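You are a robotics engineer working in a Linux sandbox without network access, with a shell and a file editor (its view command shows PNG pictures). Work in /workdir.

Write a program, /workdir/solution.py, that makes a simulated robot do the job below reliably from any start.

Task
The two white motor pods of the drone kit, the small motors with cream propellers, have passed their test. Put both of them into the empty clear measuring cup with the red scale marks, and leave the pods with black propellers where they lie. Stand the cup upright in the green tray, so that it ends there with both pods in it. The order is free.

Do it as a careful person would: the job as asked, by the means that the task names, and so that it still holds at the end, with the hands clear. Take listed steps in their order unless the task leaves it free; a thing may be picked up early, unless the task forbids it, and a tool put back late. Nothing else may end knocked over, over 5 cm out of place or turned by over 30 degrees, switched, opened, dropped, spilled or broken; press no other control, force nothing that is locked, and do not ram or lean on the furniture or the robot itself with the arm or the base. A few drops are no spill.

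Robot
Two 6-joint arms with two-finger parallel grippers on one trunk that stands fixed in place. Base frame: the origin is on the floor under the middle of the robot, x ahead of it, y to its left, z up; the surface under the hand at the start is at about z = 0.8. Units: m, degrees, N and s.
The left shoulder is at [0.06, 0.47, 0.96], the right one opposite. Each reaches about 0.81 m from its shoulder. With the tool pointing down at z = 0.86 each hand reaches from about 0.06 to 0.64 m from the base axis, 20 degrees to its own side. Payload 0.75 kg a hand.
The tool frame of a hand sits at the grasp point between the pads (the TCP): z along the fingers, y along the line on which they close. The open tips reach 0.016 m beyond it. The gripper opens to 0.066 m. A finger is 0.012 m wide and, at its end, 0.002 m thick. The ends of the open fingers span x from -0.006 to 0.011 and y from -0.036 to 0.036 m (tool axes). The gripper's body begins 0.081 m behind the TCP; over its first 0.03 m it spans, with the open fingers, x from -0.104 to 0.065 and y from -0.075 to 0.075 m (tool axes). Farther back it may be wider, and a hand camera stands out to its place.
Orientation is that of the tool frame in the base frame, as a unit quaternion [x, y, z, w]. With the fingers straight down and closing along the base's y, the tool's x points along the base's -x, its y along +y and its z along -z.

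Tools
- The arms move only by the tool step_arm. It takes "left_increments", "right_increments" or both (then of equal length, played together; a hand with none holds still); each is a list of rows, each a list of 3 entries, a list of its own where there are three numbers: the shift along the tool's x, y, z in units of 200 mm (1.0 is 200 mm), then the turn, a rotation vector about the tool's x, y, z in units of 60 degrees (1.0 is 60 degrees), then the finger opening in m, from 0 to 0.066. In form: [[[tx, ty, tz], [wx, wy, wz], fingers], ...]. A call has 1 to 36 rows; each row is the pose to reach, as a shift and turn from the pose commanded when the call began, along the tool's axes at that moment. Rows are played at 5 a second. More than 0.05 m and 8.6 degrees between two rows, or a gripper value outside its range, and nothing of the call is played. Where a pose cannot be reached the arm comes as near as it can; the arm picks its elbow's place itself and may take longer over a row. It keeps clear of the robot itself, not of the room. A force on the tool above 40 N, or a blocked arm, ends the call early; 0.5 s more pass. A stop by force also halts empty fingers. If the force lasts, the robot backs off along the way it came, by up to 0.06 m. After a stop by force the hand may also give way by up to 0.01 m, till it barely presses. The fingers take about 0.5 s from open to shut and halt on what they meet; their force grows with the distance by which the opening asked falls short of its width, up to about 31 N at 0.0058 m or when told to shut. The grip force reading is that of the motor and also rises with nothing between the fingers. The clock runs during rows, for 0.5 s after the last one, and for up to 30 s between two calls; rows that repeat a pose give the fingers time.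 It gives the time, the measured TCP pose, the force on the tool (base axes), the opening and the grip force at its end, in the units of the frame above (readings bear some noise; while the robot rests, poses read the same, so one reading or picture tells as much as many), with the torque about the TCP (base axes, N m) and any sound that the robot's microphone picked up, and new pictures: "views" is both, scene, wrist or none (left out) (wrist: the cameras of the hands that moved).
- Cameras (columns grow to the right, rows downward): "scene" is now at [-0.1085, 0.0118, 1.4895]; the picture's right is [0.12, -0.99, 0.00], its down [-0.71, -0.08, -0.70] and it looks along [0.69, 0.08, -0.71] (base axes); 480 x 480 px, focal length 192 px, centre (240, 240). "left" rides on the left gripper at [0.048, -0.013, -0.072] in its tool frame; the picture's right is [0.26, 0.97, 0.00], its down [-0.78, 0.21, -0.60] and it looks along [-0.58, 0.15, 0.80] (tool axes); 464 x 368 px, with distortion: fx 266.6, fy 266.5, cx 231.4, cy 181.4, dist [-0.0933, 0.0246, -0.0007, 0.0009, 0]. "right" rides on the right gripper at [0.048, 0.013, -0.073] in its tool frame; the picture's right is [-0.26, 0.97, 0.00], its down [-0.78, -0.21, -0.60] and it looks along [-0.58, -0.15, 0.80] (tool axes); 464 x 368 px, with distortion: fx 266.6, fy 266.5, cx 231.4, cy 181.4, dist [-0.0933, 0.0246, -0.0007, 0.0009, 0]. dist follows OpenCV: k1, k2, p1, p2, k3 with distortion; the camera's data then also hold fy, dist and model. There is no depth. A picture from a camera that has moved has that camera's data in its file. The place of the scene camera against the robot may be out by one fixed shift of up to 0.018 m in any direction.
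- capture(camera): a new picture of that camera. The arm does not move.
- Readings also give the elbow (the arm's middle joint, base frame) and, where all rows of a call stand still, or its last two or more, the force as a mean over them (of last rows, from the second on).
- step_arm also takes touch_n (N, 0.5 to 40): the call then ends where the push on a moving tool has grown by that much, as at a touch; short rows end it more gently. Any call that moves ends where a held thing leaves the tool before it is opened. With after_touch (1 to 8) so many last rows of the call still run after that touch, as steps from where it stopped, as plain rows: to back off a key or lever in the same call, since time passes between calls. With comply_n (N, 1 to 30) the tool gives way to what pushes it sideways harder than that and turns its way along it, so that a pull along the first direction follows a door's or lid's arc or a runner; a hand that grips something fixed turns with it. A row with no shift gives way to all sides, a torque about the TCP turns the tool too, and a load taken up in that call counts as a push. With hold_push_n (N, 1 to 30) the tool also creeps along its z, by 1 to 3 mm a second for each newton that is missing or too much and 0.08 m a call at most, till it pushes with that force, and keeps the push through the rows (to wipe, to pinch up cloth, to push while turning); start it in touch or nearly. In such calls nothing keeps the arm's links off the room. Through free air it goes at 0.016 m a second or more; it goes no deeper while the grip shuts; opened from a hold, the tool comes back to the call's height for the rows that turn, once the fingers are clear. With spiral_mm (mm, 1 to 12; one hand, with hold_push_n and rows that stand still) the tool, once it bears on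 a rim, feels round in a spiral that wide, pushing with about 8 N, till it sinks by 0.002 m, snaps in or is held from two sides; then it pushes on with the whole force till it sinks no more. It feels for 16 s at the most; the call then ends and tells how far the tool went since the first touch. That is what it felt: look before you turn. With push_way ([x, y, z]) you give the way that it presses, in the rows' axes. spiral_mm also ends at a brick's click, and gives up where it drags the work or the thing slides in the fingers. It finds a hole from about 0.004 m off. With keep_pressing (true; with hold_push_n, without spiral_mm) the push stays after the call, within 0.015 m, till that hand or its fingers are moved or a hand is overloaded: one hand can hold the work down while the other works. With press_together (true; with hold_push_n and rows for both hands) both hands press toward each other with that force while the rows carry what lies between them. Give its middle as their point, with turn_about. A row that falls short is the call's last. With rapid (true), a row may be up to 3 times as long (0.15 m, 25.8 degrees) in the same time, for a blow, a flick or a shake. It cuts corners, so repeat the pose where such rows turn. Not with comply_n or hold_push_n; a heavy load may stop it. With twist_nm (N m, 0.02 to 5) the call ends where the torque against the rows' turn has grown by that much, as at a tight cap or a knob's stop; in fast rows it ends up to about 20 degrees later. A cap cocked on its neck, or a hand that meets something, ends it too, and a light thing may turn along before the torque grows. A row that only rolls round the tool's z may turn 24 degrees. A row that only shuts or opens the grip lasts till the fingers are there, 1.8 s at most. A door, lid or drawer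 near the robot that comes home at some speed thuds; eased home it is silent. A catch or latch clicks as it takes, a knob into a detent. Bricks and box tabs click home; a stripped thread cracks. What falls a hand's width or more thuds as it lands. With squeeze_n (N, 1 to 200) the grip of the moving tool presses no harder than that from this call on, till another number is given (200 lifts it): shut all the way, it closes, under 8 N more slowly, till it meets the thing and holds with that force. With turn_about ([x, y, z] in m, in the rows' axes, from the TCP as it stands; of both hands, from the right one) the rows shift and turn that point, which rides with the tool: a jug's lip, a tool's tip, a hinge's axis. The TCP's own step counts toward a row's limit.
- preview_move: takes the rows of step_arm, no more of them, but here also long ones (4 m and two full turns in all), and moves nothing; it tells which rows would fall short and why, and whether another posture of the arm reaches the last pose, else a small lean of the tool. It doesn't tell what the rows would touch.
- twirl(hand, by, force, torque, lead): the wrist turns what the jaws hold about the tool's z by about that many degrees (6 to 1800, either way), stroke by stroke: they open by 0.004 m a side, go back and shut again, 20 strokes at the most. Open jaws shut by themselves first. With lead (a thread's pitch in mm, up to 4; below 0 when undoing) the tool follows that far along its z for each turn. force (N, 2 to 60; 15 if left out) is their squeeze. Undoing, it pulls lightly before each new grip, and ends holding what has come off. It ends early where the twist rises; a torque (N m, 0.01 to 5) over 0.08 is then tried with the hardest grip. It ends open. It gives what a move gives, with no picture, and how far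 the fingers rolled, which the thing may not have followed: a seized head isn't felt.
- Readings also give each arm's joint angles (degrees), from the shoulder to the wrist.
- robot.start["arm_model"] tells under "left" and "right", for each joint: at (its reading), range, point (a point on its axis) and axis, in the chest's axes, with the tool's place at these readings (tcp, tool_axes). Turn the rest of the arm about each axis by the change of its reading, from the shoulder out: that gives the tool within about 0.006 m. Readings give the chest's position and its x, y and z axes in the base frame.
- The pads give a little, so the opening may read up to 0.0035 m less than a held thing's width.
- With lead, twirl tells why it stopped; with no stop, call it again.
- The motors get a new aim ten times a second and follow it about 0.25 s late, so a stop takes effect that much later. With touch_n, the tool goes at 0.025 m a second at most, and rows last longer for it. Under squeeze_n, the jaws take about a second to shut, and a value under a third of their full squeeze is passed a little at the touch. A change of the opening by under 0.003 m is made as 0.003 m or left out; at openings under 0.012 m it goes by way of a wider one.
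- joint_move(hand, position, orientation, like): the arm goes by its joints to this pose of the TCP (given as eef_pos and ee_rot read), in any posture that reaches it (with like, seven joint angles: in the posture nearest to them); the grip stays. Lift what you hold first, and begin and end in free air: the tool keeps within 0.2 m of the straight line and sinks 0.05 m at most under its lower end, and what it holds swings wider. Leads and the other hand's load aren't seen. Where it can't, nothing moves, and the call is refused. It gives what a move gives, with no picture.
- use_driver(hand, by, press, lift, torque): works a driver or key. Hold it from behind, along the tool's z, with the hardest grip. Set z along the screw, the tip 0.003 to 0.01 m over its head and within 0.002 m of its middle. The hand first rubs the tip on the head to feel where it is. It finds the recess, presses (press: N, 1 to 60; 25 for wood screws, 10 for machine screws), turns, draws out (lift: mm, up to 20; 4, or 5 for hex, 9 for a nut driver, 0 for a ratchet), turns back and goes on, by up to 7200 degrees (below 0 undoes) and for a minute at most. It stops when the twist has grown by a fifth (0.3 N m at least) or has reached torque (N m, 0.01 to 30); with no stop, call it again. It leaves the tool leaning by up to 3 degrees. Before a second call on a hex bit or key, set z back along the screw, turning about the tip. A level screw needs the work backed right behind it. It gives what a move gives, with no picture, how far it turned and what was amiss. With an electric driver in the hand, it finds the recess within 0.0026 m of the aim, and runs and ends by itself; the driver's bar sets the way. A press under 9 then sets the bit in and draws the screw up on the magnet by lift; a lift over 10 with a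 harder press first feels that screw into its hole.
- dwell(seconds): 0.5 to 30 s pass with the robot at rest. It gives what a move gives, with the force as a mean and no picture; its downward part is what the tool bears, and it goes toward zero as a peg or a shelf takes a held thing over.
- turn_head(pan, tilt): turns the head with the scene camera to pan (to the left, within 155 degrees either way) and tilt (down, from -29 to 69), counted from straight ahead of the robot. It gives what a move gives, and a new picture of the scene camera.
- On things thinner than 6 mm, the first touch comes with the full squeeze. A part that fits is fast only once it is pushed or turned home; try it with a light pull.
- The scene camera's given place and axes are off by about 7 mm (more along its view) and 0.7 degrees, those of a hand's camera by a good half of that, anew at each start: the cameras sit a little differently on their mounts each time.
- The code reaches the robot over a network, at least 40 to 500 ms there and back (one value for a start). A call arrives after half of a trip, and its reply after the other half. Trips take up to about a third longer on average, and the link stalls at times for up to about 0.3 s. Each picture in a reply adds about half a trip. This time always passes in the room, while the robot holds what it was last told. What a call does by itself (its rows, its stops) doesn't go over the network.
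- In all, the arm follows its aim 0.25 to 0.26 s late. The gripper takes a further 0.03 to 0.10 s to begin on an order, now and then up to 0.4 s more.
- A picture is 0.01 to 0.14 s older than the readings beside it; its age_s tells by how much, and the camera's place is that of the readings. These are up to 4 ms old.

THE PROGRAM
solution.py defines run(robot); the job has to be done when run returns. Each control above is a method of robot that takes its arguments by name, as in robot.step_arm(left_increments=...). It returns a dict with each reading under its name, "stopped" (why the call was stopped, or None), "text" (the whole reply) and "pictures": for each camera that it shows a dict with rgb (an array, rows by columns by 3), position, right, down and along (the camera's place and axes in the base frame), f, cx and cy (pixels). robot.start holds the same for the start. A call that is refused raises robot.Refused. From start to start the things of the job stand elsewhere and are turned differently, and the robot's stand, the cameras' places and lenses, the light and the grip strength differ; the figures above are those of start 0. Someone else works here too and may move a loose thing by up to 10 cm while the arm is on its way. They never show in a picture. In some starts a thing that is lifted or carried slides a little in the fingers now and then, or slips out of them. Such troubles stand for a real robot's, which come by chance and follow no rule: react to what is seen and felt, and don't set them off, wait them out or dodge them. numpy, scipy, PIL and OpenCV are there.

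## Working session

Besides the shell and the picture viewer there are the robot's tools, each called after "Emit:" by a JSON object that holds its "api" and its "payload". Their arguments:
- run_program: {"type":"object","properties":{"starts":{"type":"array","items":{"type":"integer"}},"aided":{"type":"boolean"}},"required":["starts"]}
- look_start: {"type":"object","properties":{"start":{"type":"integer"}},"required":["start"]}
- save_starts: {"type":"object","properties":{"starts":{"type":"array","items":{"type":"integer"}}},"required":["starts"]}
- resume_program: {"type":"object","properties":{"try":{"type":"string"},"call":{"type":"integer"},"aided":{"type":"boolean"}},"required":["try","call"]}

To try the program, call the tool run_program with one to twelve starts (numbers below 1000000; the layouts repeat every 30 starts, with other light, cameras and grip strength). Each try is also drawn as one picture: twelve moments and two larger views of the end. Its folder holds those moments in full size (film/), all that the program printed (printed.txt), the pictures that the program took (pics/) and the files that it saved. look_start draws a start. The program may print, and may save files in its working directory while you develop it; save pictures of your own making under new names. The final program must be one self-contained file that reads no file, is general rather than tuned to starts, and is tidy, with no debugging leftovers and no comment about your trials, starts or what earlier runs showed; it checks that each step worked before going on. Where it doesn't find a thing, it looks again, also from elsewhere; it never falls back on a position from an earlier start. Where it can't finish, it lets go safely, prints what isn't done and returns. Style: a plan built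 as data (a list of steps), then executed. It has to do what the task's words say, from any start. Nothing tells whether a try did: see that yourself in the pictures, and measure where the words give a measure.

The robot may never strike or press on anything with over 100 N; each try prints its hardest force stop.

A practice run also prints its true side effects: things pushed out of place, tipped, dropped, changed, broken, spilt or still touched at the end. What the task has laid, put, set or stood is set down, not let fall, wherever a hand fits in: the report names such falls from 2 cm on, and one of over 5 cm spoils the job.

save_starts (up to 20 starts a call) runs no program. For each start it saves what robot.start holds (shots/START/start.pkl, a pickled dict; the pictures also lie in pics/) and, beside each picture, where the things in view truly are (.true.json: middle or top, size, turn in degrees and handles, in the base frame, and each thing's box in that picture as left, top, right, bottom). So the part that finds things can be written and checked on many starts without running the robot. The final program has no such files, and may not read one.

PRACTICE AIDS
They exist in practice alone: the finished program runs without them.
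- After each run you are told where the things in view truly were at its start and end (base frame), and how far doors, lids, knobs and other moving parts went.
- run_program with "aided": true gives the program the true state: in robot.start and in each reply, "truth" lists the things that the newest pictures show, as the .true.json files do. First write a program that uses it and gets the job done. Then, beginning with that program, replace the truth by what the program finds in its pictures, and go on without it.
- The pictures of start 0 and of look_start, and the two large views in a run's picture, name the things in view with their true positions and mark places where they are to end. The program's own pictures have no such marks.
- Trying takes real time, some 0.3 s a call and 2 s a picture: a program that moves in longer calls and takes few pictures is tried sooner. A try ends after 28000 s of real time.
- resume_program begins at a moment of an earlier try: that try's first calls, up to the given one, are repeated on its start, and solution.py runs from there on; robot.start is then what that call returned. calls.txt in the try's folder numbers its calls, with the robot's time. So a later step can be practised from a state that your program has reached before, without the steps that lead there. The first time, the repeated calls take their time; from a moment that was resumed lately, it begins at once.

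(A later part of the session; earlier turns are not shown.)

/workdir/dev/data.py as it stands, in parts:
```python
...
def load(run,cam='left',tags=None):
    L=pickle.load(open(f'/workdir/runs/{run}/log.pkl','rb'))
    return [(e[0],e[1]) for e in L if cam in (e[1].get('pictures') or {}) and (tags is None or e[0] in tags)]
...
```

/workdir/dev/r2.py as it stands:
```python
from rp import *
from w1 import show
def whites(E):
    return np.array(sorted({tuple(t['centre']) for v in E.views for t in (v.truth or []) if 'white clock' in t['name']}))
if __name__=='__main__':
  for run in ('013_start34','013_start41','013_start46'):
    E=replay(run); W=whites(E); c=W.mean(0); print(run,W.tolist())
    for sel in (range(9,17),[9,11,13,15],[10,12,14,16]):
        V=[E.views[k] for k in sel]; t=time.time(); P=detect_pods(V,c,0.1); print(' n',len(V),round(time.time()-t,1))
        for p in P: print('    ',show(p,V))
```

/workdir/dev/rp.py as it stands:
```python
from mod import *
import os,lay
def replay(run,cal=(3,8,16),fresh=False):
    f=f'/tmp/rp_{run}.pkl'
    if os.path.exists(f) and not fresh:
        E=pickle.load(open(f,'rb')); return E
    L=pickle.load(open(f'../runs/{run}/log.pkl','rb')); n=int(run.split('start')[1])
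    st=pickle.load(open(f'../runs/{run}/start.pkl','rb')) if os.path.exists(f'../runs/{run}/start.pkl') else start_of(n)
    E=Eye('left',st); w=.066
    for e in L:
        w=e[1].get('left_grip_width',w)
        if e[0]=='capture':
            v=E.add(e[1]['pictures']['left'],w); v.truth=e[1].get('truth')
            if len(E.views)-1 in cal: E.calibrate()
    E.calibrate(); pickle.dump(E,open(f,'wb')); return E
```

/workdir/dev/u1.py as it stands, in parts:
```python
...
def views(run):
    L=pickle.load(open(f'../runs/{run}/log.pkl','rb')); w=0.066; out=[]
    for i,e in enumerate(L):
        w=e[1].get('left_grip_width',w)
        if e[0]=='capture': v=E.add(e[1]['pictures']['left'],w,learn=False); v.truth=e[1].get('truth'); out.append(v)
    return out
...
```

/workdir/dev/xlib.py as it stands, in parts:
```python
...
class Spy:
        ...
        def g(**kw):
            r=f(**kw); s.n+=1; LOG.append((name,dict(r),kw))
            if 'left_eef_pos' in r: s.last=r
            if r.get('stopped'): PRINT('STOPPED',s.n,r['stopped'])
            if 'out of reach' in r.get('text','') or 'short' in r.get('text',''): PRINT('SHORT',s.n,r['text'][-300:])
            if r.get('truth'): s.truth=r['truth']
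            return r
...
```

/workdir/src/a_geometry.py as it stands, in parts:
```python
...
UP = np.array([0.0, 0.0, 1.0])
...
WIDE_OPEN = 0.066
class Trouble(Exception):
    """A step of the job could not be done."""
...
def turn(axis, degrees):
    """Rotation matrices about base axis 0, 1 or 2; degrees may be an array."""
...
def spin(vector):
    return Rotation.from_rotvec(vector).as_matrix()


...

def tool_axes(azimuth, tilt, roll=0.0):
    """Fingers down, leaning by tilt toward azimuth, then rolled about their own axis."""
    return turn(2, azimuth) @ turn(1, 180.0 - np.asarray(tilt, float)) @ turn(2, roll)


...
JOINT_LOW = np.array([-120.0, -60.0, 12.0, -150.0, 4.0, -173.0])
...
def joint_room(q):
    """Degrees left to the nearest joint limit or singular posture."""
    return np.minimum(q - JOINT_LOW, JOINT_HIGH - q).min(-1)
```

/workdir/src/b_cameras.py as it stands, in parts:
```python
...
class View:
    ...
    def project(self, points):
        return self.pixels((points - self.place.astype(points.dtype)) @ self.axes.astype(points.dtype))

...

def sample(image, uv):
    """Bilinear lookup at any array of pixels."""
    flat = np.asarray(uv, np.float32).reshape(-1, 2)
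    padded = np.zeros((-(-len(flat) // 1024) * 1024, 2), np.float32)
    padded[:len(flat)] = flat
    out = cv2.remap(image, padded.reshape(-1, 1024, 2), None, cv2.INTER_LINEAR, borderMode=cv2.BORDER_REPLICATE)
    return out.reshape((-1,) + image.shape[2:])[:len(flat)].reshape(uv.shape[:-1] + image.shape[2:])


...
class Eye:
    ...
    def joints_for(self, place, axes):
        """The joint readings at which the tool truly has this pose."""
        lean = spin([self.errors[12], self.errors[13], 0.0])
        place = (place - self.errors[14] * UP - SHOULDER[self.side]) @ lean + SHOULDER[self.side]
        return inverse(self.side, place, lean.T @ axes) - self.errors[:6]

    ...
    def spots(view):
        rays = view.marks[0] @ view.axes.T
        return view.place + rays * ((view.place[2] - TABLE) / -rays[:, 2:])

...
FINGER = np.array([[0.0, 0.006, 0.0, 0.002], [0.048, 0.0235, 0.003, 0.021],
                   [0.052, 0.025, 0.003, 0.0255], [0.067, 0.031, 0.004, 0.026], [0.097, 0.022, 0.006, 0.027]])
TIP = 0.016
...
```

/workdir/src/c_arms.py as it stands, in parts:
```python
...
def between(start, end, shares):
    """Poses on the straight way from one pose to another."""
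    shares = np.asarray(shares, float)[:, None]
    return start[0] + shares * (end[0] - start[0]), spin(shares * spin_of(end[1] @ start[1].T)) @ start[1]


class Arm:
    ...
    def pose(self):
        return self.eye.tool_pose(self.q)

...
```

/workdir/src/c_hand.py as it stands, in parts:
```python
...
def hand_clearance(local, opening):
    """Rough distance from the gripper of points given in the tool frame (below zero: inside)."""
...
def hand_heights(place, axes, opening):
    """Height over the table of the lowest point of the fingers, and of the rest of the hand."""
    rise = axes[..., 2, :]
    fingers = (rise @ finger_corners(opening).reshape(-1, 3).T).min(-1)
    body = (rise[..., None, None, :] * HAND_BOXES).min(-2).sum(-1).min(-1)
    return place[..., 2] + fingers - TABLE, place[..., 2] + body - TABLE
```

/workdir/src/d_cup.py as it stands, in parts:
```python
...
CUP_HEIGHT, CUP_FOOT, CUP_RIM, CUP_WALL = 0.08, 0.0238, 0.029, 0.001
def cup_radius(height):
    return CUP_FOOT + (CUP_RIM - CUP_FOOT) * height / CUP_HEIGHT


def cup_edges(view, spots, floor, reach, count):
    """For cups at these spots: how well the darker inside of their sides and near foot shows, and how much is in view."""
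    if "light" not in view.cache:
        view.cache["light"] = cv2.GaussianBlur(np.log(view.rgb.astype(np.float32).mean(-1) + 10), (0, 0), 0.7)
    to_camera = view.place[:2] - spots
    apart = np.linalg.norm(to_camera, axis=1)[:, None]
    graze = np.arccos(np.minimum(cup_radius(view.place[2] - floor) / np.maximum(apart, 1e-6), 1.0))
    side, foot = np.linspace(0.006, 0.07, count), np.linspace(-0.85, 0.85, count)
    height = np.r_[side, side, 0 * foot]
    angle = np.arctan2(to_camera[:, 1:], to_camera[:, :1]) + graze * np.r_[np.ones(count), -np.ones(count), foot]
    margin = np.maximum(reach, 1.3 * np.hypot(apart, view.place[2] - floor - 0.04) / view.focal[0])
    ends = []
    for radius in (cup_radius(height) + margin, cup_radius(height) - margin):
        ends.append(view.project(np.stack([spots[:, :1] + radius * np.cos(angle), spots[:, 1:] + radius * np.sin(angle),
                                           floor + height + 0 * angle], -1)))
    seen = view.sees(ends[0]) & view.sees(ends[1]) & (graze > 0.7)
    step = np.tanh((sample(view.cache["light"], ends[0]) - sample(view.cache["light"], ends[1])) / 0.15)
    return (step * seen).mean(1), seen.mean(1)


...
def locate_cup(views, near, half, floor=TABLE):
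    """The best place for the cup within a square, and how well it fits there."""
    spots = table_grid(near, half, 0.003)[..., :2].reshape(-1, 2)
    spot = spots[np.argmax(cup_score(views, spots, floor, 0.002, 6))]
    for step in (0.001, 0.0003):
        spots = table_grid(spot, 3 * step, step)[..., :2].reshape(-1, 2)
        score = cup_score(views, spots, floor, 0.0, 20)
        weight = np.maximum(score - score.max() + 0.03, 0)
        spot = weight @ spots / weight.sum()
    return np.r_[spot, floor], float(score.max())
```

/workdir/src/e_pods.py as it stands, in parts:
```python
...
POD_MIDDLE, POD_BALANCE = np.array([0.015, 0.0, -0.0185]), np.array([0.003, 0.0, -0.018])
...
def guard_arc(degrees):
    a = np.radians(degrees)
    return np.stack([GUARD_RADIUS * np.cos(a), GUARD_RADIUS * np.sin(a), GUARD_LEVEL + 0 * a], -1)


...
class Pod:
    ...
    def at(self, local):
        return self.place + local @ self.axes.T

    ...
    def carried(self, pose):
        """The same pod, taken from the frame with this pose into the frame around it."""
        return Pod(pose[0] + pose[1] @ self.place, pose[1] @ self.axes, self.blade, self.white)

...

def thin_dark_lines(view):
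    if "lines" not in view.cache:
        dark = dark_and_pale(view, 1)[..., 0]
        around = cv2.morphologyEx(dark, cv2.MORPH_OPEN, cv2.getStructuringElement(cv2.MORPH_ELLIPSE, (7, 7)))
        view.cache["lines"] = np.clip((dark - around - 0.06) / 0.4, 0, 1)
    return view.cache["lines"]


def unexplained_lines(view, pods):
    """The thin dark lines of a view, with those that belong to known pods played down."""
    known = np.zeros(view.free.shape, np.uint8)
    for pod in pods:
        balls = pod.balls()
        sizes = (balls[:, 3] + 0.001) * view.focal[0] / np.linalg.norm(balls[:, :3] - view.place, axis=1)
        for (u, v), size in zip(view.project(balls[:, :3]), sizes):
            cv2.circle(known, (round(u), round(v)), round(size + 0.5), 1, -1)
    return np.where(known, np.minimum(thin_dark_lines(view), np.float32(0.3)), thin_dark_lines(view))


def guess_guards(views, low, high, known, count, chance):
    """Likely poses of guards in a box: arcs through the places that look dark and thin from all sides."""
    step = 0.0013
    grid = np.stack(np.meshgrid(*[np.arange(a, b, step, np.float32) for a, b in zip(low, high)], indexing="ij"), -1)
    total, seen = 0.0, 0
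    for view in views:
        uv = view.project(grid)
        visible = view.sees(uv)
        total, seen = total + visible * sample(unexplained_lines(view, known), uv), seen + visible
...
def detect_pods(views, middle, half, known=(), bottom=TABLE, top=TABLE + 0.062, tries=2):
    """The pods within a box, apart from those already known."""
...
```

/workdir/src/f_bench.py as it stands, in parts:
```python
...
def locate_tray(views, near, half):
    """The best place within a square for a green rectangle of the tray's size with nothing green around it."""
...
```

```bash
cd /workdir/dev; python - <<'EOF'
import re
s=open('../src/a_geometry.py').read()
s=s.replace('''def tool_axes(''','''def undone(pose):
    """The pose of the outer frame as seen from the frame with this pose."""
    return -pose[0] @ pose[1], pose[1].T


def every(*choices):
    """All combinations of the choices, as one flat array for each."""
    return [g.ravel() for g in np.meshgrid(*choices, indexing="ij")]


def tool_axes(''')
open('../src/a_geometry.py','w').write(s)

s=open('../src/b_cameras.py').read()
s=s.replace('''

def sample(image''','''
    def cover(self, balls, margin):
        """A mask of the pixels behind these balls (x, y, z, radius)."""
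        mask = np.zeros(self.free.shape, np.uint8)
        sizes = (balls[:, 3] + margin) * self.focal[0] / np.linalg.norm(balls[:, :3] - self.place, axis=1)
        for (u, v), size in zip(self.project(balls[:, :3]), sizes):
            cv2.circle(mask, (round(u), round(v)), round(size + 0.5), 1, -1)
        return mask


def sample(image''')
open('../src/b_cameras.py','w').write(s)

s=open('../src/e_pods.py').read()
i=s.index('def unexplained_lines'); j=s.index('def guess_guards')
s=s[:i]+'''def unexplained_lines(view, pods):
    """The thin dark lines of a view, with those that belong to known pods played down."""
    lines = thin_dark_lines(view)
    return np.where(view.cover(balls_of(pods), 0.001), np.minimum(lines, np.float32(0.3)), lines)


'''+s[j:]
s=s.replace('''def thin_dark_lines''','''def balls_of(things):
    return np.concatenate([np.zeros((0, 4))] + [thing.balls() for thing in things])


def thin_dark_lines''')
open('../src/e_pods.py','w').write(s)

s=open('../src/d_cup.py').read()
s=s.replace('''def cup_edges(''','''class Cup:
    """The upright cup: the middle of its foot, and how well it showed there."""

    def __init__(self, place, score):
        self.place, self.score = place, score

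    def balls(self):
        height, angle = every(np.linspace(0.004, CUP_HEIGHT - 0.001, 9), np.radians(np.arange(0, 360, 12)))
        radius = cup_radius(height) - 0.001
        return np.c_[self.place + np.c_[radius * np.cos(angle), radius * np.sin(angle), height], np.full(len(height), 0.001)]


def cup_edges(''')
s=s.replace("return np.r_[spot, floor], float(score.max())","return Cup(np.r_[spot, floor], float(score.max()))")
s=s.replace('"""The best place for the cup within a square, and how well it fits there."""','"""The best place for the cup within a square."""')
open('../src/d_cup.py','w').write(s)
EOF
cat > ../src/g_plans.py <<'EOF'


# ---------------------------------------------------------------- choosing grasps and releases

PINCH_OPENING, RELEASE_OPENING, STAND_OFF = 0.016, 0.010, 0.03


def clearance(places, axes, opening, balls):
    """For each tool pose the least distance between the hand and these balls."""
    if not len(balls) or not len(places):
        return np.full(len(places), 1.0)
    return np.array([(hand_clearance((balls[:, :3] - place) @ frame, opening) - balls[:, 3]).min()
                     for place, frame in zip(places, axes)])


def ease(eye, places, axes):
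    """Degrees of room that the joints have at these poses; a stretched elbow counts as short of room."""
    q = eye.joints_for(places, axes)
    return np.minimum(joint_room(q), 0.5 * (q[..., 2] - JOINT_LOW[2]))


def plan_pinch(eye, pod, obstacles):
    """The tool pose that pinches one end of a pod's guard, with the pod's body in view of the camera."""
    end, where, slant, depth = every([-1, 1], [45, 48, 51], np.radians(np.arange(55, 131, 5)), [0.004, 0.005])
    ahead, closing = np.c_[np.cos(slant), -end * np.sin(slant), 0 * end], -end[:, None] * UP
    axes = pod.axes @ np.stack([np.cross(closing, ahead), closing, ahead], -1)
    places = pod.at(guard_arc(end * where) + ahead * (depth - TIP)[:, None])
    backs = [places - back * axes[..., 2] for back in (0.0, 0.5 * STAND_OFF, STAND_OFF)]
    room = np.min([ease(eye, spots, axes) for spots in (places, backs[2], places + 0.07 * UP)], 0)
    fingers, body = hand_heights(places, axes, PINCH_OPENING)
    fine = np.flatnonzero((room > 3) & (fingers > 0.003) & (body > 0.025) & (axes[:, 2, 2] < -0.1))
    others = np.min([clearance(spots[fine], axes[fine], PINCH_OPENING, obstacles) for spots in backs], 0)
    own = np.min([clearance(places[fine], axes[fine], opening, pod.balls()[25:]) for opening in (0.003, PINCH_OPENING)], 0)
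    score = 1000 * np.minimum(others, 0.005) + 1500 * np.minimum(own, 0.002) + 0.25 * np.minimum(room[fine], 16)
    score += (500 * depth - 0.15 * np.abs(where - 48) - 2.5 * np.abs(slant - np.pi / 2))[fine]
    score[(others < 0.0005) | (own < -0.002)] = -np.inf
    if not np.isfinite(score).any():
        raise Trouble("no way to reach a pod's guard")
    return places[fine[score.argmax()]], axes[fine[score.argmax()]]


def plan_lift(pod, obstacles):
    """The upward direction in which a pod comes free of its neighbours best."""
    azimuth, tilt = every(np.arange(0, 360, 30), [0, 12, 24, 36])
    ways = (turn(2, azimuth) @ turn(1, tilt))[..., 2]
    if not len(obstacles):
        return UP
    balls, tree = pod.balls(), cKDTree(obstacles[:, :3])
    apart, nearest = tree.query(balls[:, :3] + ways[:, None, None] * np.linspace(0.003, 0.045, 15)[:, None, None])
    gaps = (apart - balls[:, 3] - obstacles[nearest, 3]).min(-1)
    return ways[np.argmax(np.minimum(gaps, 0.004).mean(1) - 0.00002 * tilt)]


BALL_SIZES = np.array([1.2, 2.2, 4.0, 5.8])


def rest_heights(contents):
    """For balls of each size, on a millimetre grid round the cup's axis: the height at which they come to rest."""
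    x, y = np.meshgrid(np.arange(-110, 111.0), np.arange(-110, 111.0), indexing="ij")
    out, maps = np.hypot(x, y), []
    foot, rim, top = 1000 * (CUP_FOOT - CUP_WALL), 1000 * (CUP_RIM - CUP_WALL), 1000 * CUP_HEIGHT
    for size in BALL_SIZES + 0.5:
        on_rim = top + 0.8 * np.sqrt(np.maximum(size ** 2 - np.maximum(np.abs(out - rim - 0.5) - 0.5, 0) ** 2, 0))
        height = np.where(out < rim - size, (out + size - foot) * top / (rim - foot), np.where(out < rim + 1 + size, on_rim, 0))
        for ball in contents:
            overlap = (size + ball[3]) ** 2 - (x - ball[0]) ** 2 - (y - ball[1]) ** 2
            height = np.where(overlap > 0, np.maximum(height, ball[2] + 0.8 * np.sqrt(np.abs(overlap))), height)
        maps.append(height)
    return np.array(maps, np.float32)


class Release:
    """Finds how a held pod (given in the tool frame) sinks deepest into the cup, beside what is already there."""

    def __init__(self, eye, held, cup, contents, obstacles):
        self.eye, self.held, self.cup, self.obstacles = eye, held, cup, obstacles
        heights = rest_heights(1000 * (balls_of(contents) - np.r_[cup.place, 0]))
        self.windows = np.lib.stride_tricks.sliding_window_view(heights, (35, 35), (1, 2))
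        back, across, side = every([0.001, 0.004, 0.007, 0.01, 0.014, 0.018, 0.024], np.linspace(-1, 1, 5), [-1, 1])
        half, outer = (np.interp(back, FINGER[:, 0], FINGER[:, n]) for n in (1, 3))
        fingers = np.c_[across * (half - 0.001), side * (RELEASE_OPENING / 2 + outer - 0.0014), TIP - back, 0 * back + 0.0012]
        self.balance = held.at(POD_BALANCE)
        self.balls = 1000 * (np.r_[held.balls(), fingers] - np.r_[self.balance, 0])

    def room(self, axes):
        """Joint room with these tool axes, from over the cup down into it and out again."""
        places = self.cup.place + 0.07 * UP - axes @ self.balance
        room = np.min([ease(self.eye, places + way, axes) for way in (0.0, 0.07 * UP, -0.04 * axes[..., 2])], 0)
        return np.where((hand_heights(places, axes, RELEASE_OPENING)[1] > 0.025) & (axes[..., 2, 2] < -0.17), room, -90)

    def sink(self, axes):
        """For these tool axes: the cost (about the pod's height in millimetres) of the best place, and that place."""
        points = self.balls[:, :3] @ axes.T
        cell, size = np.rint(points[:, :2]).astype(int) + 110 - 17, np.abs(self.balls[:, 3:] - BALL_SIZES).argmin(1)
        height = (self.windows[size, cell[:, 0], cell[:, 1]] - points[:, 2, None, None].astype(np.float32)).max(0)
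        height = cv2.GaussianBlur(height, (0, 0), 1.2)
        x, y = np.mgrid[-17:18, -17:18]
        middle = 1000 * axes @ (self.held.at(POD_MIDDLE) - self.balance)
        cost = height + 0.5 * middle[2] + np.maximum(np.hypot(x, y) - 14, 0)
        cost += np.maximum(np.hypot(x + middle[0], y + middle[1]) - 14, 0)
        best = np.unravel_index(cost.argmin(), cost.shape)
        return cost[best], self.cup.place + np.array([x[best], y[best], height[best]]) / 1000 - axes @ self.balance

    def best(self, axes, extra):
        """The best tool pose with one of these tool axes, each with an extra cost."""
        room, found = self.room(axes), []
        for n in np.flatnonzero(room > 4):
            cost, place = self.sink(axes[n])
            found.append((cost + extra[n] + 0.2 * max(12 - room[n], 0), place, axes[n]))
        for _, place, frame in sorted(found, key=lambda entry: entry[0]):
            if clearance([place, place - 0.04 * frame[:, 2]], [frame] * 2, RELEASE_OPENING, self.obstacles).min() > 0.01:
                return place, frame
        raise Trouble("no way to bring a pod into the cup")

    def anywhere(self, first):
        """The best pose of all; for the first pod, one that leaves the arm room to turn for the second."""
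        yaw, forth, sideways = every(np.arange(0, 360, 10), np.radians(np.arange(-32, 33, 8)), np.radians(np.arange(6, 47, 8)))
        hand = np.sign(self.held.axes[1, 2])
        axes = turn(2, yaw) @ spin(np.c_[-hand * sideways, forth, 0 * yaw]) @ self.held.axes.T
        later = np.min([self.room(turn(2, hand * degrees) @ axes) for degrees in (-45, -25, 10)], 0)
        return self.best(axes, first * 0.15 * np.clip(20 - later, 0, 30))

    def near(self, axes, degrees):
        """The best pose with tool axes close to these."""
        turns = np.radians(np.transpose(every(*[[-degrees, 0, degrees]] * 3)))
        return self.best(spin(turns) @ axes, 4 * np.linalg.norm(turns, axis=1))


CUP_LIFT = TRAY_HEIGHT + 0.014


def plan_carry(eye, cup, goal, contents, obstacles, walls):
    """Tool poses that take the cup from the side and set it down at the goal, turned as suits the arm."""
    height, tilt, roll, azimuth = every([0.04, 0.046, 0.052], np.arange(35, 76, 5), [0, 180], np.arange(0, 360, 10))
    axes = tool_axes(azimuth, tilt, roll)
    ends = [place + height[:, None] * UP for place in (cup.place, goal)]
    rooms = [np.min([ease(eye, places + way, axes) for way in (0.0, CUP_LIFT * UP, -0.06 * axes[..., 2])], 0) for places in ends]
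    rooms[0][hand_heights(ends[0], axes, WIDE_OPEN)[1] < 0.012] = -90
    own, found = balls_of([cup] + contents), []
    for n in np.flatnonzero(rooms[0] > 4):
        way_in = ends[0][n] - np.arange(0, 0.07, 0.015)[:, None] * axes[n, :, 2]
        gap = min(clearance(way_in, [axes[n]] * 5, WIDE_OPEN, np.r_[own, obstacles]).min(),
                  clearance(way_in[:1], [axes[n]], 2 * cup_radius(height[n]), balls_of(contents))[0] + 0.001)
        for m in range(n - n % 36, n - n % 36 + 36):
            turned = abs((azimuth[m] - azimuth[n] + 180) % 360 - 180)
            if gap > -0.001 and rooms[1][m] > 2 and turned <= 90:
                score = 2000 * min(gap, 0.004) + 0.3 * min(rooms[0][n], 15) + 0.4 * min(rooms[1][m], 15) + 100 * height[n]
                found.append((score - 0.02 * turned, n, m))
    for _, n, m in sorted(found, reverse=True)[:3000]:
        start, end = (ends[0][n] + CUP_LIFT * UP, axes[n]), (ends[1][m] + CUP_LIFT * UP, axes[m])
        way = eye.joints_for(*between(start, end, np.linspace(0, 1, 40)))
        if joint_room(way).min() > 2 and np.abs(np.diff(way, axis=0)).max() < 9:
            if clearance([ends[1][m]], [axes[m]], WIDE_OPEN, walls)[0] > 0.004:
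                return (ends[0][n], axes[n]), (ends[1][m], axes[m])
    raise Trouble("no way to carry the cup to the tray")
EOF
cat > r7.py <<'EOF'
from rp import *
from r2 import whites
import os
def scene(run):
    f=f'/tmp/sc_{run}.pkl'
    if os.path.exists(f): return pickle.load(open(f,'rb'))
    E=replay(run); c=whites(E).mean(0)
    for v in E.views: v.cache={}
    P=detect_pods(E.views[9:17],c,.11); cup=locate_cup(E.views[19:],[.35,.1],.25); tray=locate_tray(E.views[:9],[.45,0],.3)
    E.views=E.keys=E.pairs=[]; pickle.dump((E,P,cup,tray),open(f,'wb')); return E,P,cup,tray
if __name__=='__main__':
 for run in ('013_start34','013_start41','013_start46'):
    E,P,cup,tray=scene(run); print(run,cup.place,cup.score); inside=[]
    for pod in sorted([p for p in P if p.white],key=lambda p:p.place[0]):
        P.remove(pod); t=time.time(); g=plan_pinch(E,pod,balls_of(P)); held=pod.carried(undone(g)); z=g[1][:,2]@pod.axes; tip=(g[0]+g[1][:,2]*TIP-pod.place)@pod.axes
        print(' phi',np.degrees(np.arctan2(z[1],z[0])).round(),'tip',(tip*1000).round(1),'q',E.joints_for(*g).round(),'clear',clearance([g[0]],[g[1]],.016,balls_of(P)),clearance([g[0]],[g[1]],.003,pod.balls()[25:]),'lift',plan_lift(pod,balls_of(P)),round(time.time()-t,1))
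        t=time.time(); R=Release(E,held,cup,inside,balls_of(P+[tray])); r=R.anywhere(not inside); pp=held.carried(r)
        print('   release q',E.joints_for(*r).round(),'tilt',np.degrees(np.arccos(-r[1][2,2])).round(),'up in pod',pp.axes[2].round(2),'mid',((pp.at(POD_MIDDLE)-cup.place)*1000).round(),'com',((pp.at(POD_BALANCE)-cup.place)*1000).round(),round(time.time()-t,1))
        pp.place=pp.place-.003*UP; inside.append(pp)
    t=time.time(); a,b=plan_carry(E,cup,tray.place+TRAY_FLOOR*UP,inside,balls_of(P+[tray]),tray.balls()); print('  carry',a[0],a[1][:,2].round(2),a[1][2,0].round(2),E.joints_for(*a).round(),E.joints_for(*b).round(),clearance([a[0]],[a[1]],.066,balls_of(inside)),round(time.time()-t,1))
EOF
python r7.py
```

```text
013_start34 [0.4059 0.0984 0.8   ] 0.5554375251134237
 phi 60.0 tip [ 23.9 -22.1   2. ] q [ 38.  53.  57. -10.  23. -26.] clear [0.034] [0.003] lift [-0.2079  0.      0.9781] 0.0
   release q [ 28.  27. 124. 114.  64. 125.] tilt 78.0 up in pod [ 0.   -0.24  0.97] mid [ 3. -1. 67.] com [12.  7. 68.] 0.1
 phi 95.0 tip [ 22.3 -20.3   2. ] q [ 35.  60.  43. -35.  41.  55.] clear [0.0048] [0.0035] lift [0. 0. 1.] 0.0
   release q [ 33.  20. 127. 127.  51. 148.] tilt 74.0 up in pod [ 0.52 -0.23  0.82] mid [ -4. -13.  85.] com [ 6. -9. 79.] 0.2
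  carry [0.4059 0.0984 0.852 ] [ 0.71 -0.41 -0.57] -0.82 [  55.   24.  120. -132.   27.  147.] [ 75.  54.  59. -59.  26.  69.] [0.0127] 0.9
013_start41 [0.2264 0.0429 0.8   ] 0.4970828692118327
 phi 65.0 tip [ 23.5 -21.9   2. ] q [ 45.  53.  55. -23.  31.  -6.] clear [0.0345] [0.0033] lift [-0.2079  0.      0.9781] 0.0
   release q [ 45.  23. 131. 110.  68. 122.] tilt 77.0 up in pod [ 0.   -0.24  0.97] mid [ 2. -2. 67.] com [14. -0. 68.] 0.1
 phi 95.0 tip [ 23.6 -19.1   2. ] q [ 41.  56.  51. -41.  42.  68.] clear [0.0053] [0.0021] lift [0. 0. 1.] 0.0
   release q [ 54.  14. 138. 133.  55. 143.] tilt 74.0 up in pod [ 0.52 -0.23  0.82] mid [ -9. -11.  84.] com [  1. -10.  78.] 0.2
  carry [0.2264 0.0429 0.852 ] [ 0.69 -0.58 -0.42] -0.91 [  85.   25.  129. -124.   50.  158.] [ 68.  60.  52. -81.  18.  89.] [0.0146] 1.0
013_start46 [0.3364 0.0528 0.8   ] 0.5549920815274231
 phi 70.0 tip [ 24.5 -20.6   2. ] q [ 37.  56.  48. -12.  37. -16.] clear [0.0337] [0.0019] lift [-0.2079  0.      0.9781] 0.0
   release q [ 82.  42.  89. -76.  83.  49.] tilt 77.0 up in pod [ 0.   -0.24  0.97] mid [ 1.  3. 67.] com [-5. 13. 68.] 0.1
 phi 95.0 tip [ 22.3 -20.3   2. ] q [ 32.  58.  48. -29.  38.  58.] clear [0.0058] [0.0035] lift [0. 0. 1.] 0.0
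   release q [ 81.  44.  80. -68.  91.  69.] tilt 74.0 up in pod [ 0.52 -0.23  0.82] mid [13. -5. 84.] com [ 9.  5. 78.] 0.1
  carry [0.3364 0.0528 0.846 ] [ 0.87  0.   -0.5 ] -0.87 [ 76.  37. 100. -75.  60. 132.] [ 63.  54.  64. -74.  37. 101.] [0.0054] 0.8
```

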